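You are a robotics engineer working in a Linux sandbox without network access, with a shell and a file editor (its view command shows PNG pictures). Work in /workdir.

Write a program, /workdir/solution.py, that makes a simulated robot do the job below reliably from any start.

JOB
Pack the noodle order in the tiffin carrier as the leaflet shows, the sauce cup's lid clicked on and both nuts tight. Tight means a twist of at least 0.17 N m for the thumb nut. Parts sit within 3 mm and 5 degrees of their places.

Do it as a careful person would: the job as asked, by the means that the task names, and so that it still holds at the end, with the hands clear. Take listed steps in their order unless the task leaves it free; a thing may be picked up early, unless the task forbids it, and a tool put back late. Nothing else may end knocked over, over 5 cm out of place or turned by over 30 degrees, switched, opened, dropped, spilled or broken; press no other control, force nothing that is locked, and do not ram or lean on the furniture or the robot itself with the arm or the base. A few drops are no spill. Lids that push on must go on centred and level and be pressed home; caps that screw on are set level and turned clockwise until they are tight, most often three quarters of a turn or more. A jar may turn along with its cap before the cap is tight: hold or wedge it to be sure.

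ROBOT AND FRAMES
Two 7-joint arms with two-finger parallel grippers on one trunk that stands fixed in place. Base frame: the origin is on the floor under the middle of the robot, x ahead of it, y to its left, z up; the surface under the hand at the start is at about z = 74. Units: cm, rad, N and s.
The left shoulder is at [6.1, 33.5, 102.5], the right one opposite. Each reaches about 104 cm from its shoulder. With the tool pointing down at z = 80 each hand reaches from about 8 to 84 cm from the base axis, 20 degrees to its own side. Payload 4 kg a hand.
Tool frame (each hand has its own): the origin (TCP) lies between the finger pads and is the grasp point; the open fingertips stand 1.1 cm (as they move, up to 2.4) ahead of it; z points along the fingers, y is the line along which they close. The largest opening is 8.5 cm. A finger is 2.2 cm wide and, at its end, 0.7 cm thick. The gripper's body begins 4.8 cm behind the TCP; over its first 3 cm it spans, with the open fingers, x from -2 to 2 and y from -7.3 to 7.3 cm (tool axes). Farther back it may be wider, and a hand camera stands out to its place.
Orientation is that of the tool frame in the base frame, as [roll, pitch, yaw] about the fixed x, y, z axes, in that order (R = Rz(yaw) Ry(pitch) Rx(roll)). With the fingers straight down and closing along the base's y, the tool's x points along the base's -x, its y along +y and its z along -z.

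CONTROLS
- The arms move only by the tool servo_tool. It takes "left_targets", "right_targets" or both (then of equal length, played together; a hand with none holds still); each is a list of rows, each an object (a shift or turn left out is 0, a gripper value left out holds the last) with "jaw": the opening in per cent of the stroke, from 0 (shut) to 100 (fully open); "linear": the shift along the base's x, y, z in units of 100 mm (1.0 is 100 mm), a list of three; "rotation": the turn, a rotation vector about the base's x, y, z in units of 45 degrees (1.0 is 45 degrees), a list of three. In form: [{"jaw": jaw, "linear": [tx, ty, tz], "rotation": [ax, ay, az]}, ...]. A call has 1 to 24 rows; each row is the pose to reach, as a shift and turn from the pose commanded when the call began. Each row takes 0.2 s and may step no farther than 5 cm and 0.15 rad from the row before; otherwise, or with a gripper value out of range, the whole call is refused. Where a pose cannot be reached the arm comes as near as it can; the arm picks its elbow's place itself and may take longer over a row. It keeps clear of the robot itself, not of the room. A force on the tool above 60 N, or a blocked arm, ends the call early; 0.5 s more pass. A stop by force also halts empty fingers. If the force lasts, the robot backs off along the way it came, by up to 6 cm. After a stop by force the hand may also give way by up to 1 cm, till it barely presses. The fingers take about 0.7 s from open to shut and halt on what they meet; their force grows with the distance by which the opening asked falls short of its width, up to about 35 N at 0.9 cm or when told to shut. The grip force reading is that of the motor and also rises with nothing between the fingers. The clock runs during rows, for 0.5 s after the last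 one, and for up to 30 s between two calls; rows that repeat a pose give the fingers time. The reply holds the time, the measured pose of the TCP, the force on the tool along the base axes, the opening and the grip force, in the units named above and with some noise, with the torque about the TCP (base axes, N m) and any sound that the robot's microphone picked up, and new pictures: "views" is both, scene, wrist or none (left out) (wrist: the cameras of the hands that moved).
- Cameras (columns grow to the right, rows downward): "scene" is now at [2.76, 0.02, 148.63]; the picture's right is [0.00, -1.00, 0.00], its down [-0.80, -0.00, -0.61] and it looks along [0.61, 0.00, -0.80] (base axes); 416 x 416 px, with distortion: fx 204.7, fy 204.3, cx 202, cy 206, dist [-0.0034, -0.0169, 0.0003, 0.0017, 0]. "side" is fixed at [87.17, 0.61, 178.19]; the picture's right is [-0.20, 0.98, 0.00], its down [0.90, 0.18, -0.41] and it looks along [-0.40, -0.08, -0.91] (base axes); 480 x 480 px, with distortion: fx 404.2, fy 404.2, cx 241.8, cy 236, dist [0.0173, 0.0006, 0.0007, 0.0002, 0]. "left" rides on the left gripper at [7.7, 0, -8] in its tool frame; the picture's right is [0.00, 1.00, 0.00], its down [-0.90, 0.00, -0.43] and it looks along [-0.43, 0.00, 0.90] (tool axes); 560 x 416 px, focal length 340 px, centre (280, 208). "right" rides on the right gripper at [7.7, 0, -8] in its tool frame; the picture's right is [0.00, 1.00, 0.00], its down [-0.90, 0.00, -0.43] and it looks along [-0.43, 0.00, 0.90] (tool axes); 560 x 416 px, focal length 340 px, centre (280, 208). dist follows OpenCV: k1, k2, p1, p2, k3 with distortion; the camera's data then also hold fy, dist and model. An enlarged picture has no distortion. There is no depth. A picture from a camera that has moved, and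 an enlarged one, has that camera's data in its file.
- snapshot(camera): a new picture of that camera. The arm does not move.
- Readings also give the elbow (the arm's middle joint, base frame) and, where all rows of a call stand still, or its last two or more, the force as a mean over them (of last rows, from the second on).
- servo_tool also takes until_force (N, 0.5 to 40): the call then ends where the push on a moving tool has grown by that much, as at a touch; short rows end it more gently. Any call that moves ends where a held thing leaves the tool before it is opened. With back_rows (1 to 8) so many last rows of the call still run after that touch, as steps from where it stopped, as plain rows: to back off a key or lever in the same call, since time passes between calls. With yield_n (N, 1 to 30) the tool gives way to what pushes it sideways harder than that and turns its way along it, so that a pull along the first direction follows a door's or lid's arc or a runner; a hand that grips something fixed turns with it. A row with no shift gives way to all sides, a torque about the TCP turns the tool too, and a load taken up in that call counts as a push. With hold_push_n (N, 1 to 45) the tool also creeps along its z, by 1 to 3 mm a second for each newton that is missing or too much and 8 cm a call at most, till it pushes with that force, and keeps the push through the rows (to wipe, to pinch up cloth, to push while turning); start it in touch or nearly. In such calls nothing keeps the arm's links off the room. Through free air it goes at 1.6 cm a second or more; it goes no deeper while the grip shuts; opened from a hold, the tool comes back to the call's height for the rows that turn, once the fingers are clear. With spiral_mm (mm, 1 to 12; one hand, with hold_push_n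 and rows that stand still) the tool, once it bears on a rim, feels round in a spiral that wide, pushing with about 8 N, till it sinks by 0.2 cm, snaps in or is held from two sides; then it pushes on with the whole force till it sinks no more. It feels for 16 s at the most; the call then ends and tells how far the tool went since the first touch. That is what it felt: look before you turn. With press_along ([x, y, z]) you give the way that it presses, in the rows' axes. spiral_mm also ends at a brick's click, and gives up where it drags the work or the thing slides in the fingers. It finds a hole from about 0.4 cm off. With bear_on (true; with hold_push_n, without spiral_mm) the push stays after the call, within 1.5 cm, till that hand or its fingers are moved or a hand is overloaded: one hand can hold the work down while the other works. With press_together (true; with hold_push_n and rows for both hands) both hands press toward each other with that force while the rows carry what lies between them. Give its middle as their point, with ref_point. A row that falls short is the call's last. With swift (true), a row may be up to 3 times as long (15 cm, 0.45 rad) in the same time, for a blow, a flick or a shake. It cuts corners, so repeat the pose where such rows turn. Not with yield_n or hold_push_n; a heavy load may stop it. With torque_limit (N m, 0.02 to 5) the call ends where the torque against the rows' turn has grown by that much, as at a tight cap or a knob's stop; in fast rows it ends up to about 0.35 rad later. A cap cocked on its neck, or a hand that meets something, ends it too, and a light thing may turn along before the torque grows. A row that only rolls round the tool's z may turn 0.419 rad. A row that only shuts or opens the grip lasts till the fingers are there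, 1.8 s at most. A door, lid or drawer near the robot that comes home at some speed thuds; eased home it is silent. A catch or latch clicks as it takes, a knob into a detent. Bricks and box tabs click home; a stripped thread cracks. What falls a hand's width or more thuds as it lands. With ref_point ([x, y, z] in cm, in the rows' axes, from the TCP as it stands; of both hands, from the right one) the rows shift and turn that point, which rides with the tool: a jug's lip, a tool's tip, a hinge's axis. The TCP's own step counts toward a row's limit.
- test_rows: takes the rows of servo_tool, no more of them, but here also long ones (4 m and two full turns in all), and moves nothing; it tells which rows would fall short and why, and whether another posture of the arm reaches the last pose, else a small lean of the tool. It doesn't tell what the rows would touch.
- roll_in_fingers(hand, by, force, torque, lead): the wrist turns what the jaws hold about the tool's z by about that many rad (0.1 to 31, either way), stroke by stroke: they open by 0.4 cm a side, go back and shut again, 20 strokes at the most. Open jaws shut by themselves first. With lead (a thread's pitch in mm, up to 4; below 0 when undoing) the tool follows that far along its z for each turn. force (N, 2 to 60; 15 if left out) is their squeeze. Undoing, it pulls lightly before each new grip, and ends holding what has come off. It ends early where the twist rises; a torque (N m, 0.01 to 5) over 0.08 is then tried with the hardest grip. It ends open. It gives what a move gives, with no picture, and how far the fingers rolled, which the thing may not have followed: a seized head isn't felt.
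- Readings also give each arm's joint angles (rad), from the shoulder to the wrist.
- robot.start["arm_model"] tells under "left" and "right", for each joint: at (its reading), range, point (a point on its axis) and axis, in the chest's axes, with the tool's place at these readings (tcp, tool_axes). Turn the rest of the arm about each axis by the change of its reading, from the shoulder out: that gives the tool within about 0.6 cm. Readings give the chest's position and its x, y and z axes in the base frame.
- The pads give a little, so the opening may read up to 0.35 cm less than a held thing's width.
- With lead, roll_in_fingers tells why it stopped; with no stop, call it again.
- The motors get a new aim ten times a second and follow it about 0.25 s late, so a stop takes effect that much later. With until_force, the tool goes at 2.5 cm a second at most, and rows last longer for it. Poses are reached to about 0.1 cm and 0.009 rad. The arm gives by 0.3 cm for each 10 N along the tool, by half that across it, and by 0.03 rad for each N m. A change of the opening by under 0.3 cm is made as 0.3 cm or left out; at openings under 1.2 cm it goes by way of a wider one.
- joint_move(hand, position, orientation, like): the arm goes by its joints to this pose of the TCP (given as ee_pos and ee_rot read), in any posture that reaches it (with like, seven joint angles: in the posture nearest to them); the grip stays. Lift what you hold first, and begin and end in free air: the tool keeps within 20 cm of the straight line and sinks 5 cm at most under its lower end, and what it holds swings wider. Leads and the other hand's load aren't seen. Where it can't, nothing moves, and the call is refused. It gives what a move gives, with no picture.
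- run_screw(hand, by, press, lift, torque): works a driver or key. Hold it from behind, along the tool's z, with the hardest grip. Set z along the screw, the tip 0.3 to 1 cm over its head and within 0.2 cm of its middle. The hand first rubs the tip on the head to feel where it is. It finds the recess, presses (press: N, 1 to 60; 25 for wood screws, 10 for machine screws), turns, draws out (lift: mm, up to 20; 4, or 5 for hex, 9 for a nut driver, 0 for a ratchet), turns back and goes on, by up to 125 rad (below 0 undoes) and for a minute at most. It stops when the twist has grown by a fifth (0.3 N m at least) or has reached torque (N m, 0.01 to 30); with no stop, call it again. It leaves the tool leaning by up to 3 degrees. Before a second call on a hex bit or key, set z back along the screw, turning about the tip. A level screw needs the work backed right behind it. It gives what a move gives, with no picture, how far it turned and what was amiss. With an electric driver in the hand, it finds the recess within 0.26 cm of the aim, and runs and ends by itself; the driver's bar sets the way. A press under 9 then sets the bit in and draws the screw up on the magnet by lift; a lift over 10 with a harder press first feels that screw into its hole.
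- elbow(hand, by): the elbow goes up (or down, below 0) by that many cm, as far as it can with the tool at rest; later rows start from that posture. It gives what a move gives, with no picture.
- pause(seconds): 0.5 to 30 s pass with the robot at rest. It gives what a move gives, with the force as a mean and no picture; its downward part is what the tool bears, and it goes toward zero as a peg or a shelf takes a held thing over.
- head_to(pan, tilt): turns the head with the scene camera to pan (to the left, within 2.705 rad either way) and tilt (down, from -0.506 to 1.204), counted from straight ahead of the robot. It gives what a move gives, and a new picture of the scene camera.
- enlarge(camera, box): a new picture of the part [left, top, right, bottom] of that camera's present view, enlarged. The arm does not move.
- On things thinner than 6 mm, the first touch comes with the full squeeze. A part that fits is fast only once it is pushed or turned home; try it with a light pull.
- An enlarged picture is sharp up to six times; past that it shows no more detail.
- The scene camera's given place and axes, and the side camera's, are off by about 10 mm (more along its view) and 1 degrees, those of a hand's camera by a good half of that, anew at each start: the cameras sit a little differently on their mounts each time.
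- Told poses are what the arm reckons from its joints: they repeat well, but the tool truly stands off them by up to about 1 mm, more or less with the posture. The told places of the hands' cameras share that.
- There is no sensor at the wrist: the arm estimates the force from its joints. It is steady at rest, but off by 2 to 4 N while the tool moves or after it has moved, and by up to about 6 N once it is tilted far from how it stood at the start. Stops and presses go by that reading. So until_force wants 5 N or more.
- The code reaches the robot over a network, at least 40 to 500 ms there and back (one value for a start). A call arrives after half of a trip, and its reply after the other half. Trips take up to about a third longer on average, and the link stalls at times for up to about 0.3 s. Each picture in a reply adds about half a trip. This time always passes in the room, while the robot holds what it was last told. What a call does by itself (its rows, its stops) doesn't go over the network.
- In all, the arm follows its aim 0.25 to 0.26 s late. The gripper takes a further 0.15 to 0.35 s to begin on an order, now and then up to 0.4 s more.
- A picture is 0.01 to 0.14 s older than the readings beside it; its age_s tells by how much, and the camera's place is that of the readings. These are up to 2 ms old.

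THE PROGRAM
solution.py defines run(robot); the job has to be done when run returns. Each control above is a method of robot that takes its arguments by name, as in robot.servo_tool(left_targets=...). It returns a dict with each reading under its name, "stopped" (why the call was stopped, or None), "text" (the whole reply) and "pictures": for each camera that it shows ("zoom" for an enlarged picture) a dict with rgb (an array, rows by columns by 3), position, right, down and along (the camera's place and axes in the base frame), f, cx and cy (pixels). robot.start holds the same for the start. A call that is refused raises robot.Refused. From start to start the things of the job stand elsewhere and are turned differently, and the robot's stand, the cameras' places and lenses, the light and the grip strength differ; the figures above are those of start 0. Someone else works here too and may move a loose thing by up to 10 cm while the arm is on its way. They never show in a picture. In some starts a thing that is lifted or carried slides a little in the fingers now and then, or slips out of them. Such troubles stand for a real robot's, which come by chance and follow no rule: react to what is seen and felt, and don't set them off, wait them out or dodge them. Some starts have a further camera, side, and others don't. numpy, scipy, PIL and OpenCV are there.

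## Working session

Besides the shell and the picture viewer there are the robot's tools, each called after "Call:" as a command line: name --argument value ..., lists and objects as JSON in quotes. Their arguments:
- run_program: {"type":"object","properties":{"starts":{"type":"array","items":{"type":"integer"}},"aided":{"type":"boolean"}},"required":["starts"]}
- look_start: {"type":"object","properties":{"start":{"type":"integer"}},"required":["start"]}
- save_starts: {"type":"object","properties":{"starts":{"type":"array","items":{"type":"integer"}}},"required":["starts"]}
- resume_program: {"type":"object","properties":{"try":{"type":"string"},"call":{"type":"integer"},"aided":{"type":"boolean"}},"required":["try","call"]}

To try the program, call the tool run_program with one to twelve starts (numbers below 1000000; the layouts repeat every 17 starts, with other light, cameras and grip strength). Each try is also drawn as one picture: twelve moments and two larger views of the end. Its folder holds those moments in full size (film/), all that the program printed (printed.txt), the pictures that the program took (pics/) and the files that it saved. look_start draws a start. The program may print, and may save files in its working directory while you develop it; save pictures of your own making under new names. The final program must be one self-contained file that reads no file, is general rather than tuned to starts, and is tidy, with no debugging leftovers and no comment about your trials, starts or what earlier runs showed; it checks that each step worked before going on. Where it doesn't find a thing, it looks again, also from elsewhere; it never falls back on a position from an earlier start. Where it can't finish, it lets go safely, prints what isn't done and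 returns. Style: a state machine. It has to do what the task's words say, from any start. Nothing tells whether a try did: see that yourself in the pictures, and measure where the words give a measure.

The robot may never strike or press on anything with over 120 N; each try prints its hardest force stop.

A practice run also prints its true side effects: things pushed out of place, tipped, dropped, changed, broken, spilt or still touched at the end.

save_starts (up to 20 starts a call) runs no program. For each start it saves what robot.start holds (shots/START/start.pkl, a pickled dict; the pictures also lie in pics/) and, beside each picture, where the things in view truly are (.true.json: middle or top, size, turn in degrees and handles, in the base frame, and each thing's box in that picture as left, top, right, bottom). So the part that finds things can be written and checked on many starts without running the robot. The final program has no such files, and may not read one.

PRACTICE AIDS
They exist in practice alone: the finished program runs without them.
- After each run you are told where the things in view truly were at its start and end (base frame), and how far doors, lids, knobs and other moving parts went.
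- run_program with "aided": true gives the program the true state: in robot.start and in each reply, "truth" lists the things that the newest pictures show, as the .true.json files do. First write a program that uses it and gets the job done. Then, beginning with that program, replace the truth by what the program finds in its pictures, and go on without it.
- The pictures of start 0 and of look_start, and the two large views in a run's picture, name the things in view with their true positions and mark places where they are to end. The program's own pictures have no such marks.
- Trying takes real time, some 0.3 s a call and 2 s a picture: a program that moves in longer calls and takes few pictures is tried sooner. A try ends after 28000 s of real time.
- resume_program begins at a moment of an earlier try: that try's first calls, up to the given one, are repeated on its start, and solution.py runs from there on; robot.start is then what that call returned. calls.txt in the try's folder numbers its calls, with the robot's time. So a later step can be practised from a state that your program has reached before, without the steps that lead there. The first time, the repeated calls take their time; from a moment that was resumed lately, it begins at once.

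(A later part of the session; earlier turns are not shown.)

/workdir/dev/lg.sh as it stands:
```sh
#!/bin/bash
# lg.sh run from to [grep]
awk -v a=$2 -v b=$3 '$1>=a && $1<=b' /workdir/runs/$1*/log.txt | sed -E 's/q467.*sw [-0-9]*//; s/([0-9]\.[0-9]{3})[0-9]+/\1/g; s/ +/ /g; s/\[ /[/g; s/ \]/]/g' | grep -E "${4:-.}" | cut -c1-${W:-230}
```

```bash
cd /workdir; ls -la --time-style=full-iso runs/027_start1 runs/027_start1/pics | head -30; head -20 runs/027_start1/calls.txt; W=260 dev/lg.sh 027 420 600 | grep -v '== CHOOSE'
```

```text
runs/027_start1:
total 39844
drwxr-xr-x  4 agent agent     4096 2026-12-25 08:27:21.158479490 +0000 .
drwxr-xr-x 47 agent agent     4096 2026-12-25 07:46:45.902376775 +0000 ..
-rw-r--r--  1 agent agent    11664 1970-01-01 00:00:00.000000000 +0000 calls.txt
drwxr-xr-x  2 agent agent     4096 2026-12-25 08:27:21.114479488 +0000 film
-rw-r--r--  1 agent agent   955254 1970-01-01 00:00:00.000000000 +0000 film.png
-rw-r--r--  1 agent agent    89259 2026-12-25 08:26:42.322477852 +0000 log.txt
drwxr-xr-x  2 agent agent    12288 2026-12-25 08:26:38.076263528 +0000 pics
-rw-r--r--  1 agent agent       91 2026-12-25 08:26:42.322477852 +0000 printed.txt
-rw-r--r--  1 agent agent    91556 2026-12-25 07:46:45.907773367 +0000 solution.py
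-rw-r--r--  1 agent agent 39604709 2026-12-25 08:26:38.090477673 +0000 views.pkl

runs/027_start1/pics:
total 39848
drwxr-xr-x 2 agent agent  12288 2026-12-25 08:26:38.076263528 +0000 .
drwxr-xr-x 4 agent agent   4096 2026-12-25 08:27:21.158479490 +0000 ..
-rw-r--r-- 1 agent agent    192 1970-01-01 00:00:00.000000000 +0000 000_left.json
-rw-r--r-- 1 agent agent 287743 1970-01-01 00:00:00.000000000 +0000 000_left.png
-rw-r--r-- 1 agent agent    196 1970-01-01 00:00:00.000000000 +0000 000_right.json
-rw-r--r-- 1 agent agent 333648 1970-01-01 00:00:00.000000000 +0000 000_right.png
-rw-r--r-- 1 agent agent    273 1970-01-01 00:00:00.000000000 +0000 000_scene.json
-rw-r--r-- 1 agent agent 242038 1970-01-01 00:00:00.000000000 +0000 000_scene.png
-rw-r--r-- 1 agent agent    273 1970-01-01 00:00:00.000000000 +0000 000_side.json
-rw-r--r-- 1 agent agent 310245 1970-01-01 00:00:00.000000000 +0000 000_side.png
-rw-r--r-- 1 agent agent    199 1970-01-01 00:00:00.000000000 +0000 009_zoom.json
-rw-r--r-- 1 agent agent 237755 1970-01-01 00:00:00.000000000 +0000 009_zoom.png
-rw-r--r-- 1 agent agent    197 1970-01-01 00:00:00.000000000 +0000 011_zoom.json
-rw-r--r-- 1 agent agent 267150 1970-01-01 00:00:00.000000000 +0000 011_zoom.png
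-rw-r--r-- 1 agent agent    198 1970-01-01 00:00:00.000000000 +0000 012_zoom.json
1 5.2 s servo_tool
2 10.1 s servo_tool
3 15.3 s servo_tool
4 20.2 s servo_tool
5 22.6 s servo_tool
6 22.6 s enlarge
7 25.2 s servo_tool
8 25.3 s enlarge
9 25.4 s enlarge
10 28.2 s servo_tool
11 28.2 s enlarge
12 30.8 s servo_tool
13 30.9 s enlarge
14 31.0 s enlarge
15 32.3 s servo_tool
16 32.4 s snapshot
17 34.4 s servo_tool
18 34.5 s snapshot
19 36.7 s servo_tool
20 36.7 s snapshot
 420 862.3 r servo [61.24 -13.28 95.1] yaw 84.9 lean [28.44 -2.97] F [1.69 -0.88 1.7] Tz -0.01 op 2.27 21.7 
 421 862.3 match 0.71 0.96 <62.85 1.84 92.40 yaw -125.0 tilt 0.1> moved [0.42 0.92 0.] [0. -0. -0.]
 421 862.3 TRUTH tiffin frame [62.1, -5.0, 83.6] -96.0 0 [74.0, 93.3]
 421 862.3 TRUTH thumb nut [61.4, -11.8, 92.8] -168.0 0 [92.1, 93.5]
 421 862.3 TRUTH thumb nut [62.8, 1.8, 93.2] 119.0 0 [92.5, 93.9]
 422 864.6 l servo [62.61 1.62 97.1] yaw 84.2 lean [-0.25 0.4] F [-0.18 -0.41 -1.68] Tz 0.08 op 3.71 0.1 
 423 865.6 l servo [62.94 1.81 97.09] yaw 84.2 lean [-0.24 -0.07] F [0.8 -2.1 -3.1] Tz -0.02 op 3.71 0.1 
 424 866.9 l servo [62.87 1.85 95.56] yaw 84.2 lean [-0.25 -0.18] F [1.8 -1.4 -0.6] Tz -0.08 op 3.71 0.1 
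 425 926.6 l roll_ [63.68 1.8 95.49] yaw -16.5 lean [-0.75 0.22] F [2.35 -1.07 -2.55] Tz 0.07 op 3.52 0.1 fingers rolled: 14.312 | strokes: 6
 426 931.4 l servo [63.65 1.74 95.89] yaw 129.9 lean [-0.08 0.28] F [0.8 -0.2 -0.3] Tz -0.10 op 3.52 0.0 
 427 932.5 l servo [63.71 1.85 94.87] yaw 129.8 lean [-0.08 0.28] F [1.1 -0.8 -0.1] Tz 0.12 op 3.52 0.0 
 428 934.7 l servo [63.75 1.91 94.88] yaw 129.9 lean [-0.08 0.28] F [1.49 0.21 0.15] Tz 0.16 op 2.27 22.0 
 429 937.5 l servo [63.77 1.96 94.88] yaw 98.7 lean [0.22 0.47] F [0.4 -1.5 0.1] Tz 0.09 op 2.27 21.8 
 430 940.2 l servo [63.78 1.95 94.86] yaw 67.0 lean [0.4 0.06] F [3.9 1.7 -0.1] Tz -0.08 op 2.27 21.8 
 431 943.4 l servo [63.77 1.87 94.86] yaw 35.7 lean [0.31 -0.27] F [4.1 -0.6 -1.3] Tz 0.07 op 2.27 21.8 
 432 945.3 l servo [63.72 1.8 94.83] yaw 35.5 lean [0.39 -0.] F [2.78 -1.89 -1.98] Tz -0.05 op 3.33 0.0 
 433 948.9 l servo [63.66 1.82 95.93] yaw 129.7 lean [0.22 -0.09] F [1. -0.6 -2.5] Tz 0.04 op 3.33 0.0 
 434 950.1 l servo [63.64 1.81 94.84] yaw 129.7 lean [0.22 -0.09] F [1.7 -0.3 -1.1] Tz 0.11 op 3.33 0.0 
 435 952.0 l servo [63.52 1.69 94.88] yaw 129.6 lean [0.07 0.09] F [0.29 -2.03 0.02] Tz 0.04 op 2.4 21.5 
 436 954.8 l servo [63.66 1.74 94.9] yaw 98.3 lean [-0.12 0.02] F [-1.7 -4.5 -1.4] Tz -0.03 op 2.4 21.7 
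 437 957.6 l servo [63.64 1.75 94.89] yaw 66.8 lean [-0.24 -0.12] F [-2.8 -2.4 1.8] Tz 0.06 op 2.4 21.9 
 438 960.3 l servo [63.67 1.74 94.88] yaw 35.4 lean [-0.14 0.04] F [-0.6 -2.4 -0.1] Tz 0.05 op 2.4 21.5 
 439 962.1 l servo [63.74 1.8 94.84] yaw 35.4 lean [-0.14 0.04] F [0.98 -2.16 -0.74] Tz 0.03 op 3.28 0.1 
 440 965.6 l servo [63.67 1.79 95.86] yaw 129.8 lean [-0.15 -0.] F [2.1 -1.2 -2.] Tz -0.09 op 3.28 0.1 
 441 966.8 l servo [63.63 1.81 94.81] yaw 129.7 lean [-0.06 0.07] F [2.9 -1.5 -0.6] Tz 0.08 op 3.28 0.1 
 442 968.9 l servo [63.6 1.79 94.83] yaw 129.7 lean [-0.22 0.09] F [2.02 -2.3 -0.86] Tz 0.02 op 2.37 21.6 
 443 971.7 l servo [63.62 1.8 94.82] yaw 98.3 lean [-0.16 0.3] F [1.6 -1.8 -1.2] Tz 0.05 op 2.37 21.5 
 444 974.5 l servo [63.63 1.79 94.81] yaw 66.8 lean [0.25 -0.01] F [2.5 -1.4 -2.] Tz -0.08 op 2.37 22.0 
 445 978.4 l servo [63.65 1.77 94.8] yaw 35.3 lean [0.33 0.09] F [0.5 -1. -0.4] Tz 0.01 op 2.37 21.7 
 446 980.4 l servo [63.65 1.78 94.81] yaw 35.3 lean [-0.21 0.13] F [1.12 -0.81 -1.22] Tz 0.00 op 3.28 0.1 
 447 983.9 l servo [63.66 1.79 95.93] yaw 129.8 lean [0.07 0.18] F [0.5 -2.4 -2.9] Tz 0.01 op 3.28 0.0 
 448 985.1 l servo [63.66 1.88 94.82] yaw 129.7 lean [0.16 0.25] F [-0.2 -0.2 -0.9] Tz 0.12 op 3.28 0.1 
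 449 987.1 l servo [63.59 1.8 94.83] yaw 129.7 lean [0.02 0.43] F [-0.59 -1.37 -0.42] Tz 0.22 op 2.32 21.9 
 450 989.8 l servo [63.68 1.83 94.8] yaw 98.3 lean [0.25 0.25] F [-0.9 -2.3 -0.5] Tz 0.02 op 2.32 21.4 
 451 993.0 l servo [63.72 1.82 94.79] yaw 66.8 lean [0.37 0.13] F [1.1 -0.8 -2.4] Tz -0.02 op 2.32 21.8 
 452 995.8 l servo [63.75 1.79 94.8] yaw 35.4 lean [0.14 -0.04] F [1.5 -3.9 -0.5] Tz 0.02 op 2.32 21.6 
 453 997.7 l servo [63.71 1.8 94.85] yaw 35.4 lean [0.14 -0.04] F [1.46 -2.78 -0.53] Tz -0.16 op 3.23 0.1 
 454 1001.3 l servo [63.63 1.86 95.85] yaw 129.9 lean [-0.04 0.23] F [1. -1.9 -0.1] Tz -0.06 op 3.23 0.0 
 455 1002.4 l servo [63.73 1.8 94.81] yaw 129.8 lean [-0.04 0.23] F [1.6 0.5 -2.2] Tz -0.04 op 3.23 0.0 
 456 1004.4 l servo [63.69 1.77 94.84] yaw 129.8 lean [-0.04 0.23] F [0.22 -0.2 -1.39] Tz -0.01 op 2.4 21.6 
 457 1007.1 l servo [63.69 1.77 94.83] yaw 98.5 lean [-0.03 0.2] F [0.2 -2.2 -0.9] Tz 0.00 op 2.4 21.2 
 458 1009.9 l servo [63.69 1.76 94.82] yaw 67.1 lean [-0.01 -0.03] F [2.7 -1.1 -0.9] Tz 0.02 op 2.4 21.6 
 459 1013.4 l servo [63.69 1.75 94.81] yaw 35.5 lean [-0.03 -0.02] F [1.2 0.4 -2.9] Tz -0.11 op 2.4 21.6 
 460 1016.1 l servo [63.73 1.76 94.83] yaw 35.5 lean [-0.03 -0.02] F [1.96 2.01 -3.26] Tz -0.05 op 3.33 0.1 
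 461 1019.7 l servo [63.68 1.83 95.94] yaw 129.9 lean [-0.12 0.32] F [1.1 -0.7 -1.4] Tz 0.16 op 3.33 0.1 
 462 1020.9 l servo [63.66 1.82 94.84] yaw 129.8 lean [-0.12 0.32] F [0.8 -0.3 -0.6] Tz -0.04 op 3.33 0.1 
 463 1022.8 l servo [63.62 1.79 94.86] yaw 129.8 lean [-0.15 0.36] F [0.5 -0.77 -0.53] Tz -0.05 op 2.32 21.7 
 464 1026.0 l servo [63.64 1.79 94.86] yaw 98.2 lean [0.01 -0.09] F [0.7 -1.8 -0.6] Tz 0.00 op 2.32 22.0 
 465 1028.7 l servo [63.68 1.78 94.85] yaw 66.6 lean [0.04 0.08] F [2.2 -2.3 1.6] Tz 0.08 op 2.32 22.0 
 466 1031.5 l servo [63.71 1.78 94.86] yaw 35.2 lean [0.1 0.21] F [1.7 -1.7 -1.4] Tz -0.01 op 2.32 22.1 
 467 1033.4 l servo [63.67 1.8 94.83] yaw 35.2 lean [0.09 -0.29] F [2.27 -1.96 -1.71] Tz -0.09 op 3.33 0.0 
 468 1035.4 r servo [61.23 -13.23 95.1] yaw 85.0 lean [28.46 -2.77] F [-0.39 -0.64 0.51] Tz 0.19 op 4.72 0.0 
 469 1036.6 r servo [61.24 -13.23 97.62] yaw 85.0 lean [28.45 -2.83] F [1.5 -0.9 1.3] Tz 0.10 op 4.72 0.0 
 470 1037.7 l servo [63.68 1.8 97.3] yaw 35.2 lean [0.09 -0.29] F [0.2 -1.1 -2.3] Tz -0.06 op 3.33 0.1 
 471 1040.6 r servo [39.95 -41.98 105.93] yaw 84.8 lean [0.27 -0.23] F [1.1 -1.3 -0.3] Tz -0.11 op 4.67 0.0 
 472 1040.6 TRUTH tiffin frame [62.5, -5.0, 83.6] -100.0 0 [74.0, 93.3]
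 472 1040.6 TRUTH thumb nut [61.3, -11.7, 92.7] -167.0 0 [92.0, 93.4]
 472 1040.6 TRUTH thumb nut [63.7, 1.7, 92.8] -147.0 0 [92.1, 93.5]
 472 1040.6 == TIGHTEN first nut
 473 1042.9 l servo [62.52 0.94 97.16] yaw 84.7 lean [-0.12 -0.02] F [0.9 -1.5 -0.2] Tz 0.03 op 8.51 0.1 
 474 1042.9 match 0.29 0.81 <62.32 -5.97 74.00 yaw 80.1 tilt 0.0> moved [0.42 -0.14 0.] [-0. 0. -4.53]
 474 1042.9 TRUTH tiffin frame [62.5, -5.0, 83.6] -100.0 0 [74.0, 93.3]
 475 1046.0 r servo [61.07 -13.2 98.12] yaw 80.2 lean [27.79 -4.71] F [0.2 -0.6 0.3] Tz -0.03 op 4.67 0.2 
 476 1048.0 r servo [61.01 -13.25 95.16] yaw 80.2 lean [27.91 -4.73] F [0.7 -0.3 1.7] Tz 0.15 op 4.67 0.2 
 477 1050.2 r servo [61.06 -13.27 95.19] yaw 80.1 lean [27.77 -4.83] F [1.45 -0.98 1.23] Tz 0.05 op 2.27 22.1 
 478 1050.2 match 0.74 0.84 <63.57 1.55 92.40 yaw -129.5 tilt 0.1> moved [0.19 0.83 0.] [-0. -0. -0.]
 478 1050.2 TRUTH tiffin frame [62.5, -5.0, 83.6] -100.0 0 [74.0, 93.3]
 478 1050.2 TRUTH thumb nut [61.3, -11.7, 92.7] -167.0 0 [92.0, 93.4]
 478 1050.2 TRUTH thumb nut [63.7, 1.7, 92.8] -147.0 0 [92.1, 93.5]
 479 1052.5 l servo [62.53 0.95 97.12] yaw 84.7 lean [-0.12 -0.02] F [0.52 -0.87 -1.18] Tz 0.03 op 3.71 0.2 
 480 1053.5 l servo [63.52 1.57 97.06] yaw 84.7 lean [-0.12 -0.02] F [-0.7 -3.4 -1.6] Tz 0.03 op 3.71 0.0 
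 481 1054.8 l servo [63.65 1.56 95.51] yaw 84.7 lean [-0.12 -0.02] F [0.5 -2.6 -0.5] Tz 0.00 op 3.71 0.1 
 482 1090.3 l roll_ [63.81 1.8 95.85] yaw 129.7 lean [0.34 -0.14] F [-0.44 -2.38 -0.77] Tz -0.11 op 0.0 15.3 fingers rolled: 1.955 | strokes: 3 | stopped: the grip shut on nothing
 483 1091.5 l servo [63.78 1.89 95.87] yaw 130.5 lean [0.06 -0.07] F [1.1 -3. -1.4] Tz -0.11 op 0.0 16.2 
 484 1092.6 l servo [63.77 1.89 95.87] yaw 130.5 lean [0.06 -0.07] F [0.9 -2.5 -0.8] Tz -0.03 op 0.0 16.1 stopped in row 3 (left hand): TOUCH
 485 1094.1 l servo [63.78 1.89 95.87] yaw 130.5 lean [0.06 -0.07] F [0.96 -2.48 -0.67] Tz -0.01 op 0.0 16.3 
 486 1096.3 l servo [63.78 1.89 95.87] yaw 130.5 lean [0.06 -0.07] F [0.49 -2.53 -0.73] Tz -0.03 op 3.28 0.1 
 487 1097.4 l servo [63.78 1.79 95.87] yaw 130.5 lean [0.06 -0.07] F [0.3 -1.9 -1.7] Tz -0.06 op 3.28 0.2 
 488 1098.6 l servo [63.86 1.76 94.81] yaw 130.5 lean [0.06 -0.07] F [2.9 -3.6 0.] Tz -0.01 op 3.28 0.1 
 489 1100.6 l servo [63.99 1.92 94.85] yaw 130.6 lean [0.16 -0.36] F [4.41 -2.16 -0.93] Tz 0.01 op 2.4 22.5 
 490 1103.7 l servo [64.04 2.07 94.85] yaw 108.6 lean [0.01 -0.39] F [0.5 -2.1 -2.5] Tz -0.04 op 2.27 21.9 stopped in row 9 (left hand): the torque grew by the amount asked; the commanded pose is now the measured one
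 491 1105.6 l servo [64.08 2.07 94.85] yaw 99.5 lean [-0.16 -0.41] F [1.5 -0.9 -1.5] Tz -0.10 op 2.27 21.9 stopped in row 5 (left hand): the torque grew by the amount asked; the commanded pose is now the measured one
 492 1109.9 l servo [64.23 2.1 94.85] yaw 68.5 lean [-0.33 -0.52] F [3.7 -2.5 -3.3] Tz 0.15 op 2.32 21.8 
 493 1113.1 l servo [64.11 1.95 94.87] yaw 36.8 lean [-0.76 0.] F [4.2 -2.3 -2.6] Tz -0.02 op 2.37 22.1 
 494 1115.0 l servo [64.09 2.05 94.83] yaw 36.8 lean [-0.41 -0.09] F [2.07 -2.47 -2.12] Tz -0.11 op 3.28 0.0 
 495 1118.6 l servo [63.81 1.85 95.86] yaw 130.5 lean [-0.11 -0.05] F [0.4 -0.6 -0.2] Tz -0.06 op 3.28 0.1 
 496 1119.7 l servo [63.82 1.78 94.85] yaw 130.5 lean [-0.03 -0.14] F [3. -1.5 1.] Tz 0.03 op 3.28 0.0 
 497 1121.7 l servo [63.89 1.83 94.87] yaw 130.6 lean [0.03 -0.39] F [4.6 -0.29 0.87] Tz 0.07 op 2.32 22.1 
 498 1125.7 l servo [63.93 1.91 94.85] yaw 99.7 lean [0.27 -0.22] F [5.2 0.5 -0.9] Tz 0.18 op 2.27 21.9 
 499 1128.4 l servo [63.85 1.72 94.87] yaw 67.6 lean [-0.02 -0.34] F [4.6 -2.2 -1.9] Tz 0.03 op 2.32 21.4 
 500 1132.4 l servo [63.84 1.74 94.84] yaw 36.0 lean [-0.26 -0.19] F [2.5 -2.1 0.9] Tz -0.06 op 2.37 22.1 
 501 1134.3 l servo [63.82 1.77 94.83] yaw 36.0 lean [0.24 -0.18] F [1.57 -0.93 1.05] Tz -0.11 op 3.28 0.1 
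 502 1137.9 l servo [63.81 1.77 95.93] yaw 130.6 lean [-0.04 -0.31] F [0.4 -1.6 0.5] Tz 0.10 op 3.28 0.0 
 503 1139.1 l servo [63.78 1.85 94.83] yaw 130.6 lean [-0.04 -0.31] F [0.7 -3.5 -1.2] Tz -0.14 op 3.28 0.0 
 504 1141.0 l servo [63.8 1.87 94.86] yaw 130.7 lean [0.04 -0.39] F [1.17 -3.04 -0.91] Tz -0.09 op 2.32 21.5 
 505 1142.0 l servo [63.8 1.89 94.86] yaw 129.0 lean [0.03 -0.31] F [-0.2 -1.6 -2.2] Tz -0.19 op 2.32 21.9 stopped in row 2 (left hand): the torque grew by the amount asked; the commanded pose is now the measured one
 506 1142.9 l servo [63.79 1.9 94.86] yaw 128.3 lean [-0.01 -0.27] F [1.9 -1.9 -0.2] Tz 0.09 op 2.37 21.2 stopped in row 2 (left hand): the torque grew by the amount asked; the commanded pose is now the measured one
 507 1146.1 l servo [63.88 1.93 94.87] yaw 97.2 lean [-0.17 -0.52] F [2.7 -0.1 -3.4] Tz 0.09 op 2.27 21.9 
 508 1150.0 l servo [63.92 1.89 94.89] yaw 65.3 lean [-0.31 -0.4] F [5.1 -0.8 -1.9] Tz 0.04 op 2.32 21.9 
 509 1154.2 l servo [63.83 1.82 94.87] yaw 33.8 lean [-0.27 -0.18] F [3.7 -2.9 0.] Tz 0.01 op 2.37 22.3 
 510 1156.1 l servo [63.8 1.87 94.87] yaw 33.8 lean [-0.27 -0.18] F [1.22 -1.81 -1.18] Tz -0.02 op 3.28 0.0 
 511 1159.7 l servo [63.82 1.83 95.86] yaw 130.3 lean [-0.26 0.05] F [1.2 -0.9 -0.9] Tz 0.03 op 3.28 0.0 
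 512 1160.8 l servo [63.82 1.8 94.86] yaw 130.3 lean [-0.26 0.05] F [0.5 -0.9 -1.9] Tz -0.09 op 3.28 0.1 
 513 1162.8 l servo [63.86 1.83 94.88] yaw 130.3 lean [-0.19 -0.04] F [1.46 -0.96 -1.72] Tz 0.03 op 2.32 22.2 
 514 1166.8 l servo [63.85 1.85 94.86] yaw 99.2 lean [-0.27 -0.14] F [0.6 0. -0.6] Tz -0.07 op 2.32 21.5 
 515 1168.0 l servo [63.86 1.79 94.87] yaw 93.9 lean [-0.21 -0.22] F [1. -0.2 0.7] Tz -0.01 op 2.32 22.2 stopped in row 3 (left hand): the torque grew by the amount asked; the commanded pose is now the measured one
 516 1169.0 l servo [63.86 1.75 94.87] yaw 92.4 lean [-0.16 -0.21] F [1.2 -0.5 -0.2] Tz -0.13 op 2.32 21.8 stopped in row 2 (left hand): the torque grew by the amount asked; the commanded pose is now the measured one
 517 1169.9 l servo [63.86 1.77 94.87] yaw 91.0 lean [-0.17 -0.21] F [0.7 -0.8 -2.4] Tz 0.03 op 2.32 21.7 stopped in row 2 (left hand): the torque grew by the amount asked; the commanded pose is now the measured one
 518 1171.9 l servo [63.86 1.76 94.88] yaw 91.0 lean [-0.17 -0.21] F [0.32 -0.95 -2.68] Tz 0.08 op 3.23 0.1 
 519 1174.0 r servo [61.01 -13.15 95.22] yaw 80.2 lean [27.9 -4.79] F [3.02 0.88 1.65] Tz 0.10 op 4.67 0.0 
 520 1175.2 r servo [61.02 -13.14 97.69] yaw 80.2 lean [27.78 -4.78] F [1.2 -0.5 -0.4] Tz -0.07 op 4.67 0.2 
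 521 1176.3 l servo [63.88 1.78 97.42] yaw 91.0 lean [-0.17 -0.21] F [0.6 -2.3 -0.4] Tz -0.08 op 3.23 0.0 
 522 1179.2 r servo [39.98 -42.01 106.01] yaw 80.2 lean [0.15 0.18] F [0.2 -0.5 -0.6] Tz -0.07 op 4.67 0.0 
 523 1179.2 TRUTH tiffin frame [62.6, -4.9, 83.6] -101.0 0 [74.0, 93.3]
 523 1179.2 TRUTH thumb nut [61.2, -11.5, 92.7] -167.0 0 [92.0, 93.4]
 523 1179.2 TRUTH thumb nut [63.9, 1.8, 92.8] 61.0 0 [92.0, 93.5]
 523 1179.2 == FINISH 
 524 1181.2 l servo [63.88 1.77 97.39] yaw 91.0 lean [-0.17 -0.21] F [-0.54 -2.06 -0.22] Tz -0.03 op 4.16 0.1 
 525 1184.6 l servo [39.96 41.99 105.99] yaw 91.0 lean [-0.28 -0.21] F [-0.3 -1.3 -1.8] Tz -0.12 op 4.16 0.1 
 526 1186.5 r servo [39.97 -42.03 106.01] yaw 80.2 lean [0.13 0.07] F [1.92 -0.34 0.12] Tz -0.08 op 5.6 0.0 
```

```bash
cd /workdir; W=220 dev/lg.sh 027 293 420 | grep -v '== CHOOSE\|== PLAN\|handle board' | sed -E 's/ lean \[[^]]*\]//; s/stopped in row ([0-9]+) \([a-z]+ hand\):/S\1/; s/the torque grew by the amount asked.*/TQ/' | cut -c1-170
```

```text
 293 445.0 match 0.64 0.92 <61.77 -5.19 89.81 yaw -93.7 tilt 0.2> moved [-0.07 -0.03 -0.19] [-0.05 0.24 -0.14]
 293 445.0 TRUTH tiffin frame [61.9, -5.2, 83.6] -94.0 0 [74.0, 93.3]
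 293 445.0 TRUTH carrying handle [61.8, -5.1, 93.4] 86.0 0 [89.9, 96.9]
 293 445.0 ERROR handle <0.03 -0.07 -0.19 yaw -0.1 tilt 0.2> base <61.85 -5.16 74.00 yaw 86.5 tilt 0.0>
 293 445.0 plan right packs <67.79 -37.84 74.00 yaw 180.0 tilt 0.0> -> <62.26 1.63 92.50 yaw -123.5 tilt 0.0> lean 0 4.65
 293 445.0 == SIGHT first nut
 294 448.8 l servo [40.04 41.97 106.] yaw -93.5 F [1. -2.5 -0.2] Tz 0.06 op 8.51 0.0 
 295 452.4 r servo [62.27 1.69 97.3] yaw -123.5 F [0.7 -0.2 0.4] Tz 0.13 op 8.51 0.0 
 296 452.4 match 0.44 0.82 <61.81 -5.27 74.00 yaw 86.0 tilt 0.0> moved [-0.03 -0.11 -0.] [0. 0. -0.5]
 296 452.4 TRUTH tiffin frame [61.9, -5.2, 83.6] -94.0 0 [74.0, 93.3]
 297 452.4 tips 0.93 <61.87 -5.22 74.00 yaw 86.0 tilt 0.0> moved [0.06 0.06 0.] -0.00
 297 452.4 == TAKE first nut
 298 457.3 r servo [67.74 -37.91 78.19] yaw -179.9 F [0.1 -1. -0.7] Tz 0.00 op 4.61 0.2 
 299 457.3 match 0.75 0.82 <67.83 -37.85 74.00 yaw -180.0 tilt 0.0> moved [0.04 -0.01 -0.] [-0. -0. 0.]
 299 457.3 TRUTH thumb nut [76.4, -41.6, 74.7] 109.0 0 [74.0, 75.4]
 299 457.3 TRUTH thumb nut [67.8, -37.7, 74.7] -28.0 0 [74.0, 75.4]
 300 458.4 r servo [67.86 -37.81 78.46] yaw -179.9 F [0.9 -1. -0.1] Tz 0.04 op 4.61 0.0 
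 301 459.9 r servo [67.82 -37.91 76.64] yaw -179.9 F [0.9 -0.3 0.] Tz 0.08 op 4.61 0.0 
 302 462.0 r servo [67.82 -37.91 76.67] yaw -179.9 F [0.82 -0.38 -0.05] Tz 0.09 op 2.37 21.7 
 303 463.2 r servo [67.83 -37.88 78.66] yaw -179.9 F [0.9 -0.4 -1.1] Tz -0.03 op 2.37 22.0 
 303 463.2 == SCREW_ON first nut
 304 468.0 r servo [62.32 1.62 97.2] yaw -123.9 F [0.8 -1.5 0.1] Tz 0.22 op 2.37 21.8 
 305 468.0 match 0.57 1.00 <62.23 1.48 94.37 yaw -123.9 tilt 0.5> moved [-0.09 -0.13 -0.15] [-0.34 0.12 0.]
 305 468.0 TRUTH thumb nut [76.4, -41.6, 74.7] 109.0 0 [74.0, 75.4]
 305 468.0 TRUTH thumb nut [62.3, 1.7, 95.2] 27.0 0 [94.5, 95.9]
 306 468.0 guard 0.94 [-0.08 -0.01 0.] 52
 306 468.0 aim <62.35 1.57 92.50 yaw -123.5 tilt 0.0> askew 0.006 gap 1.13
 307 469.2 r servo [62.46 1.6 96.95] yaw -123.4 F [1. -0.5 1.7] Tz 0.00 op 2.37 22.4 
 308 470.8 r servo [62.43 1.75 95.9] yaw -123.4 F [1.1 -0.7 0.] Tz 0.10 op 2.37 20.9 S3 TOUCH
 309 472.0 r servo [62.43 1.73 95.89] yaw -123.4 F [1.5 -0.8 -0.8] Tz 0.08 op 2.37 22.0 S2 TOUCH
 309 472.0 load at <62.36 1.61 93.06 yaw -123.4 tilt 0.3> wanted 92.60
 310 518.5 r roll_ [62.26 1.58 95.74] yaw 146.1 F [1.99 0.22 1.74] Tz -0.09 op 3.65 0.0 fingers rolled: 10.996 | strokes: 5
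 311 519.7 r servo [62.26 1.51 98.24] yaw 146.1 F [1.2 -1. -1.6] Tz -0.12 op 3.6 0.0 
 311 519.7 == CHECK first nut
 312 523.9 r servo [62.35 1.6 97.3] yaw -123.8 F [0.8 -0.8 0.5] Tz 0.01 op 8.51 0.0 
 313 523.9 match 0.70 0.92 <62.25 1.54 92.40 yaw -123.6 tilt 0.1> moved [-0.1 -0.02 -0.1] [0.14 0.01 -0.09]
 313 523.9 TRUTH tiffin frame [61.8, -5.1, 83.6] -93.0 0 [74.0, 93.3]
 313 523.9 TRUTH thumb nut [76.4, -41.6, 74.7] 109.0 0 [74.0, 75.4]
 313 523.9 TRUTH thumb nut [62.2, 1.7, 93.2] 111.0 0 [92.5, 93.9]
 313 523.9 ERROR first nut <0.07 -0.07 -0.10 yaw -0.1 tilt 0.1> base <61.87 -5.22 74.00 yaw 86.0 tilt 0.0>
 313 523.9 plan right packs <76.29 -41.74 74.00 yaw -180.0 tilt 0.0> -> <61.40 -12.00 92.50 yaw -124.0 tilt 0.0> lean 0 4.65
 313 523.9 == SIGHT second nut
 314 525.8 r servo [61.4 -12.07 97.35] yaw -123.8 F [0.1 -0.5 -0.3] Tz 0.10 op 8.51 0.0 
 315 525.8 match 0.42 0.72 <62.10 -5.33 74.00 yaw 84.4 tilt 0.0> moved [0.23 -0.11 0.] [-0. 0. -1.56]
 315 525.8 TRUTH tiffin frame [61.8, -5.1, 83.6] -93.0 0 [74.0, 93.3]
 316 525.8 tips 0.88 <62.17 -5.26 74.00 yaw 84.4 tilt 0.0> moved [0.07 0.07 0.] 0.00
 316 525.8 == TAKE second nut
 317 529.5 r servo [76.26 -41.68 78.17] yaw 179.8 F [0.3 -0.8 0.4] Tz 0.22 op 4.61 0.2 
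 318 529.5 match 0.75 0.84 <76.32 -41.71 74.00 yaw -180.0 tilt 0.0> moved [0.04 0.02 -0.] [0. 0. -0.]
 318 529.5 TRUTH thumb nut [76.4, -41.6, 74.7] 109.0 0 [74.0, 75.4]
 318 529.5 TRUTH thumb nut [62.2, 1.7, 93.2] 111.0 0 [92.5, 93.9]
 319 530.6 r servo [76.38 -41.69 78.39] yaw 179.8 F [0.5 -1.7 0.7] Tz 0.10 op 4.61 0.1 
 320 532.0 r servo [76.3 -41.71 76.67] yaw 179.8 F [0.5 0. -0.1] Tz 0.07 op 4.61 0.1 
 321 534.2 r servo [76.31 -41.75 76.72] yaw -179.8 F [0.17 -1.39 0.51] Tz -0.02 op 2.27 21.6 
 322 535.3 r servo [76.27 -41.74 78.67] yaw -179.8 F [1.1 -1. -0.5] Tz 0.07 op 2.27 21.6 
 322 535.3 == SCREW_ON second nut
 323 539.0 r servo [61.56 -11.96 97.22] yaw -124.1 F [-0.1 -0.8 -1.4] Tz 0.15 op 2.27 22.1 
 324 539.0 match 0.50 1.00 <61.51 -12.03 94.35 yaw -124.1 tilt 0.3> moved [-0.05 -0.07 -0.18] [-0.2 0.22 0.]
 324 539.0 TRUTH thumb nut [61.5, -11.8, 95.2] 164.0 0 [94.5, 95.9]
 324 539.0 TRUTH thumb nut [62.2, 1.7, 93.2] 111.0 0 [92.5, 93.9]
 325 539.0 guard 0.82 [-0.04 -0.11 0.] 62
 325 539.0 aim <61.51 -12.03 92.50 yaw -124.0 tilt 0.0> askew 0.005 gap 1.15
 326 540.2 r servo [61.56 -12. 96.97] yaw -124.2 F [1.3 -1.7 0.6] Tz 0.15 op 2.27 21.9 
 327 541.5 r servo [61.49 -11.97 95.86] yaw -124.2 F [-1.4 -1.5 5.] Tz 0.03 op 2.27 21.6 
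 327 541.5 load at <61.47 -12.04 92.99 yaw -124.2 tilt 0.3> wanted 92.60
 328 588.6 r roll_ [61.55 -12.03 95.79] yaw 145.9 F [-0.28 -1.29 0.07] Tz -0.06 op 3.52 0.0 fingers rolled: 10.996 | strokes: 5
 329 589.7 r servo [61.48 -12.02 98.36] yaw 145.9 F [0.3 -1.2 -1.7] Tz -0.02 op 3.52 0.0 
 329 589.7 == CHECK second nut
 330 593.9 r servo [61.52 -12.03 97.22] yaw -124.0 F [1.6 -1.4 -0.5] Tz 0.04 op 8.48 0.0 
 331 593.9 match 0.70 0.94 <61.47 -12.04 92.36 yaw -123.9 tilt 0.1> moved [-0.04 -0.01 -0.14] [-0.05 -0.04 0.08]
 331 593.9 TRUTH tiffin frame [61.9, -5.1, 83.6] -93.0 0 [74.0, 93.3]
 331 593.9 TRUTH thumb nut [61.5, -11.9, 93.2] -106.0 0 [92.5, 93.9]
 331 593.9 TRUTH thumb nut [62.2, 1.7, 93.2] 111.0 0 [92.5, 93.9]
 331 593.9 ERROR second nut <0.03 -0.02 -0.14 yaw 0.1 tilt 0.1> base <62.17 -5.26 74.00 yaw 84.4 tilt 0.0>
 331 593.9 == TIGHTEN second nut
 332 595.6 r servo [61.5 -12.09 97.11] yaw -95.6 F [0.7 -0.8 0.6] Tz -0.08 op 8.48 0.2 
 333 595.6 match 0.25 0.54 <62.05 -5.08 74.00 yaw 84.8 tilt 0.0> moved [-0.12 0.18 0.] [-0. 0. 0.38]
 333 595.6 TRUTH tiffin frame [61.9, -5.1, 83.6] -93.0 0 [74.0, 93.3]
 334 599.2 l servo [62.64 2.16 98.1] yaw -95.3 F [0.4 0.3 -1.] Tz -0.02 op 4.64 0.1 
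 335 601.1 l servo [62.82 2.3 95.16] yaw -95.3 F [-0.3 -0.5 -1.2] Tz 0.02 op 4.64 0.1 
 336 603.3 l servo [62.74 2.36 95.2] yaw -95.4 F [-1.04 1.12 -1.73] Tz -0.23 op 2.37 21.3 
 337 603.3 match 0.69 1.00 <61.38 -11.89 92.36 yaw -123.6 tilt 0.1> moved [-0.02 -0.02 0.] [0. 0. -0.]
 337 603.3 TRUTH tiffin frame [62.0, -5.0, 83.6] -96.0 0 [74.0, 93.3]
 337 603.3 TRUTH thumb nut [61.3, -11.7, 93.2] -108.0 0 [92.5, 93.9]
 337 603.3 TRUTH thumb nut [62.7, 1.8, 93.2] 114.0 0 [92.5, 93.9]
 338 605.6 r servo [61.48 -12.08 97.12] yaw -95.7 F [0.05 -1.46 0.2] Tz 0.02 op 3.76 0.0 
 339 606.6 r servo [61.39 -11.87 97.14] yaw -95.7 F [0.9 -2. 0.3] Tz 0.11 op 3.76 0.1 
 340 608.0 r servo [61.38 -11.85 95.47] yaw -95.7 F [1. 1.1 -0.2] Tz 0.12 op 3.76 0.0 
 341 673.5 r roll_ [61.33 -11.85 95.3] yaw 23.7 F [0.26 -0.67 0.] Tz 0.05 op 3.6 0.0 fingers rolled: 16.755 | strokes: 6
 342 678.1 r servo [61.24 -11.8 95.9] yaw 167.0 F [1.3 -0.6 -1.2] Tz 0.06 op 3.6 0.0 
 343 682.6 r servo [61.39 -11.92 95.87] yaw -49.7 F [0.2 0.5 -0.9] Tz 0.01 op 3.6 0.0 
 344 683.8 r servo [61.31 -11.79 94.86] yaw -49.7 F [0.4 -0.2 0.8] Tz -0.14 op 3.6 0.1 
 345 685.8 r servo [61.34 -11.77 94.86] yaw -49.7 F [1.29 -0.14 -0.08] Tz -0.13 op 2.37 22.0 
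 346 689.3 r servo [61.36 -11.77 94.86] yaw -81.0 F [3.6 0.6 -0.6] Tz -0.01 op 2.37 22.0 
 347 692.1 r servo [61.38 -11.79 94.86] yaw -112.4 F [3.5 0.2 0.2] Tz 0.02 op 2.37 21.4 
 348 695.2 r servo [61.35 -11.82 94.85] yaw -144.3 F [3.4 -0.6 0.] Tz -0.03 op 2.37 21.5 
 349 697.2 r servo [61.35 -11.82 94.84] yaw -144.3 F [0.7 -1.82 -0.44] Tz -0.08 op 3.28 0.0 
 350 700.7 r servo [61.29 -11.82 95.91] yaw -49.6 F [-0.2 0.6 -0.5] Tz -0.10 op 3.28 0.1 
 351 701.9 r servo [61.31 -11.8 94.78] yaw -49.7 F [1.1 0.2 0.4] Tz 0.02 op 3.28 0.0 
 352 703.9 r servo [61.31 -11.8 94.8] yaw -49.7 F [1.81 0.11 0.83] Tz 0.03 op 2.32 22.5 
 353 707.0 r servo [61.33 -11.8 94.8] yaw -81.1 F [-0.6 1.7 -0.6] Tz 0.09 op 2.32 21.7 
 354 709.8 r servo [61.33 -11.8 94.79] yaw -112.7 F [0.2 -0.5 0.8] Tz -0.04 op 2.32 21.8 
 355 712.5 r servo [61.33 -11.8 94.78] yaw -144.1 F [1.7 -0.3 -1.2] Tz 0.06 op 2.32 21.9 
 356 714.3 r servo [61.33 -11.81 94.78] yaw -144.1 F [0.72 0.02 -0.6] Tz 0.02 op 3.36 0.1 
 357 717.8 r servo [61.3 -11.9 95.93] yaw -49.6 F [0.1 -0.9 0.2] Tz -0.02 op 3.36 0.1 
 358 719.0 r servo [61.4 -11.89 94.86] yaw -49.7 F [-0.2 -1.7 0.3] Tz -0.01 op 3.36 0.0 
 359 721.0 r servo [61.38 -11.91 94.88] yaw -49.7 F [-0.28 -2.21 0.58] Tz 0.03 op 2.4 21.8 
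 360 724.5 r servo [61.33 -11.92 94.88] yaw -81.3 F [-1.2 -3.4 1.] Tz 0.05 op 2.4 21.9 
 361 727.7 r servo [61.32 -11.91 94.87] yaw -112.8 F [-1. -2.6 0.7] Tz 0.07 op 2.4 21.8 
 362 730.9 r servo [61.33 -11.88 94.86] yaw -144.3 F [-3. -2.8 0.] Tz 0.10 op 2.4 21.5 
 363 732.8 r servo [61.37 -11.86 94.83] yaw -144.3 F [-0.98 -0.85 0.38] Tz -0.02 op 3.33 0.1 
 364 736.4 r servo [61.29 -11.89 95.9] yaw -49.8 F [0.8 0.3 -0.4] Tz -0.02 op 3.33 0.1 
 365 737.6 r servo [61.38 -11.86 94.79] yaw -49.9 F [1.4 -1.1 0.] Tz 0.02 op 3.33 0.1 
 366 739.7 r servo [61.36 -11.82 94.83] yaw -49.9 F [-0.05 -1.43 0.25] Tz 0.00 op 2.32 21.7 
 367 742.9 r servo [61.38 -11.82 94.83] yaw -81.4 F [0.7 -1.5 0.2] Tz 0.01 op 2.32 21.4 
 368 745.6 r servo [61.38 -11.81 94.82] yaw -112.8 F [2.3 -0.3 0.1] Tz 0.13 op 2.32 21.9 
 369 748.4 r servo [61.38 -11.83 94.81] yaw -144.2 F [1.8 -1. -0.2] Tz -0.04 op 2.32 21.0 
 370 750.4 r servo [61.38 -11.82 94.81] yaw -144.2 F [1.83 -1.13 0.2] Tz -0.06 op 3.33 0.1 
 371 753.9 r servo [61.3 -11.83 95.93] yaw -50.0 F [-1. -0.7 -0.4] Tz 0.15 op 3.33 0.0 
 372 755.1 r servo [61.33 -11.84 94.8] yaw -50.1 F [-0.4 -0.1 -1.4] Tz -0.05 op 3.33 0.1 
 373 757.3 r servo [61.33 -11.83 94.81] yaw -50.1 F [-0.25 -0.08 -1.86] Tz -0.01 op 2.37 21.4 
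 374 760.9 r servo [61.34 -11.82 94.8] yaw -81.1 F [1. 0. 0.2] Tz -0.02 op 2.37 21.6 
 375 764.0 r servo [61.35 -11.82 94.8] yaw -112.7 F [1.7 -1.3 -0.8] Tz -0.06 op 2.37 22.0 
 376 767.6 r servo [61.37 -11.82 94.79] yaw -144.3 F [2.7 0.3 1.8] Tz -0.07 op 2.37 21.9 
 377 769.5 r servo [61.36 -11.82 94.79] yaw -144.3 F [2.37 0.31 1.8] Tz -0.07 op 3.28 0.1 
 378 773.1 r servo [61.3 -11.87 95.91] yaw -49.9 F [2.6 -1. 0.5] Tz 0.02 op 3.28 0.0 
 379 774.3 r servo [61.33 -11.82 94.87] yaw -50.0 F [1.2 -1.4 0.5] Tz 0.13 op 3.28 0.1 
 380 776.2 r servo [61.35 -11.8 94.88] yaw -50.0 F [1.67 -1.15 0.85] Tz 0.16 op 2.37 22.3 
 381 779.0 r servo [61.36 -11.8 94.88] yaw -81.3 F [1. 1.6 0.5] Tz 0.01 op 2.37 22.1 
 382 781.3 r servo [61.36 -11.8 94.87] yaw -97.9 F [0.1 -0.1 -0.2] Tz 0.05 op 2.37 21.7 S7 TQ
 383 784.5 r servo [61.36 -11.82 94.87] yaw -129.1 F [1. 0.1 1.] Tz 0.28 op 2.27 21.9 
 384 786.3 r servo [61.36 -11.82 94.86] yaw -146.3 F [1.8 -0.8 0.2] Tz 0.07 op 2.4 21.3 
 385 788.4 r servo [61.36 -11.82 94.86] yaw -146.8 F [1.36 -0.46 0.19] Tz -0.15 op 3.33 0.0 
 386 790.4 l servo [62.79 2.34 95.17] yaw -95.3 F [1.36 0.15 -2.51] Tz -0.15 op 4.64 0.1 
 387 791.5 l servo [62.73 2.3 97.63] yaw -95.3 F [1.2 0.2 -2.5] Tz -0.10 op 4.64 0.1 
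 388 792.7 r servo [61.37 -11.85 97.36] yaw -146.8 F [1.8 -0.8 -0.4] Tz 0.00 op 3.33 0.1 
 389 796.0 l servo [40.01 42.06 106.] yaw -95.3 F [-0.1 -0.8 -0.7] Tz 0.02 op 4.64 0.2 
 390 796.0 TRUTH tiffin frame [62.0, -5.0, 83.6] -96.0 0 [74.0, 93.3]
 390 796.0 TRUTH thumb nut [61.3, -11.7, 92.8] -167.0 0 [92.1, 93.5]
 390 796.0 TRUTH thumb nut [62.7, 1.8, 93.2] 119.0 0 [92.5, 93.9]
 390 796.0 == TIGHTEN second nut
 391 798.3 r servo [61.44 -11.83 97.09] yaw -95.1 F [1.3 0. -2.] Tz 0.11 op 8.51 0.1 
 392 798.3 match 0.30 0.52 <62.01 -5.22 74.00 yaw 84.1 tilt 0.0> moved [-0.04 -0.14 -0.] [-0. -0. -0.7]
 392 798.3 TRUTH tiffin frame [62.0, -5.0, 83.6] -96.0 0 [74.0, 93.3]
 393 801.8 l servo [62.8 2.07 98.19] yaw -96.0 F [0. -2.2 -1.2] Tz 0.09 op 4.61 0.1 
 394 803.8 l servo [62.78 2.09 95.05] yaw -96.1 F [1.1 -2.2 -1.8] Tz -0.09 op 4.61 0.0 
 395 805.9 l servo [62.76 2.09 95.07] yaw -96.0 F [0.58 -1.95 -1.75] Tz -0.08 op 2.27 21.3 
 396 805.9 match 0.74 0.72 <61.37 -11.59 92.36 yaw -124.3 tilt 0.1> moved [0.1 0.41 -0.] [-0. -0. 0.]
 396 805.9 TRUTH tiffin frame [62.0, -5.0, 83.6] -96.0 0 [74.0, 93.3]
 396 805.9 TRUTH thumb nut [61.3, -11.7, 92.8] -167.0 0 [92.1, 93.5]
 396 805.9 TRUTH thumb nut [62.7, 1.8, 93.2] 119.0 0 [92.5, 93.9]
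 397 808.5 r servo [61.43 -11.82 97.09] yaw -95.2 F [-0.01 -0.79 -1.7] Tz -0.01 op 3.65 0.1 
 398 809.4 r servo [61.35 -11.62 97.13] yaw -95.2 F [0.2 0.6 0.5] Tz 0.07 op 3.65 0.0 
 399 810.8 r servo [61.37 -11.53 95.47] yaw -95.2 F [0.5 -0.3 1.1] Tz 0.05 op 3.65 0.0 
 400 822.2 r roll_ [61.39 -11.55 95.53] yaw -97.0 F [1.8 0.31 1.07] Tz 0.09 op 3.52 0.1 fingers rolled: 0.017 | strokes: 2 | stopped: the twist at the wrist rose to the t
 401 824.6 r servo [61.35 -11.56 95.92] yaw -49.4 F [0.8 0.4 -1.7] Tz 0.01 op 3.52 0.2 
 402 825.8 r servo [61.43 -11.57 94.77] yaw -49.5 F [0.9 0.5 1.] Tz 0.03 op 3.52 0.2 
 403 827.9 r servo [61.35 -11.71 94.81] yaw -49.5 F [-1.47 -2.15 1.83] Tz -0.02 op 2.37 22.2 
 404 830.1 r servo [61.4 -11.75 94.8] yaw -59.5 F [0.9 1.3 0.] Tz -0.13 op 2.27 21.6 S4 TQ
 405 831.1 r servo [61.39 -11.75 94.8] yaw -61.1 F [0.9 -1.6 -0.3] Tz -0.18 op 2.27 22.3 S3 TQ
 406 832.0 r servo [61.38 -11.71 94.8] yaw -61.7 F [0.9 -0.4 0.3] Tz 0.07 op 2.32 21.4 S2 TQ
 407 834.0 r servo [61.39 -11.74 94.79] yaw -61.7 F [2.23 -0.33 0.06] Tz 0.06 op 3.33 0.1 
 408 835.9 l servo [62.77 2.09 95.07] yaw -96.0 F [1.63 -1.87 -1.42] Tz -0.05 op 4.61 0.1 
 409 837.1 l servo [62.75 2.12 97.55] yaw -96.1 F [2.4 -2.4 -1.5] Tz -0.27 op 4.61 0.1 
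 410 838.2 r servo [61.34 -11.77 97.3] yaw -61.7 F [1.1 -0.9 -0.7] Tz 0.07 op 3.33 0.1 
 411 841.4 l servo [40.02 41.97 106.06] yaw -96.0 F [1.1 -1.9 -1.7] Tz -0.06 op 4.61 0.0 
 412 841.4 TRUTH tiffin frame [62.1, -5.0, 83.6] -96.0 0 [74.0, 93.3]
 412 841.4 TRUTH thumb nut [61.4, -11.8, 92.8] -168.0 0 [92.1, 93.5]
 412 841.4 TRUTH thumb nut [62.8, 1.8, 93.2] 119.0 0 [92.5, 93.9]
 412 841.4 == TIGHTEN first nut
 413 844.2 r servo [40.01 -41.97 106.] yaw -61.6 F [1.2 -0.6 -0.6] Tz -0.01 op 3.33 0.1 
 414 847.4 l servo [51.85 20.9 101.33] yaw 170.4 F [-0.2 -1.1 -2.8] Tz 0.05 op 8.51 0.1 
 415 850.6 l servo [62.73 1.61 97.1] yaw 84.1 F [0.5 -1.9 -1.3] Tz 0.02 op 8.51 0.2 
 416 850.6 match 0.29 0.75 <61.90 -5.83 74.00 yaw 84.6 tilt 0.0> moved [-0.12 -0.61 -0.] [-0. 0. 0.55]
 416 850.6 TRUTH tiffin frame [62.1, -5.0, 83.6] -96.0 0 [74.0, 93.3]
 417 854.6 r servo [51.37 -26.61 101.82] yaw -175.9 F [-1.1 -0.9 0.3] Tz -0.08 op 4.64 0.0 
 418 858.2 r servo [61.17 -13.14 98.13] yaw 85.1 F [1.5 0.4 -0.2] Tz 0.14 op 4.64 0.1 
 419 860.1 r servo [61.2 -13.26 95.06] yaw 85.1 F [0.7 -0.3 0.9] Tz 0.02 op 4.64 0.0 
 420 862.3 r servo [61.24 -13.28 95.1] yaw 84.9 F [1.69 -0.88 1.7] Tz -0.01 op 2.27 21.7 
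```

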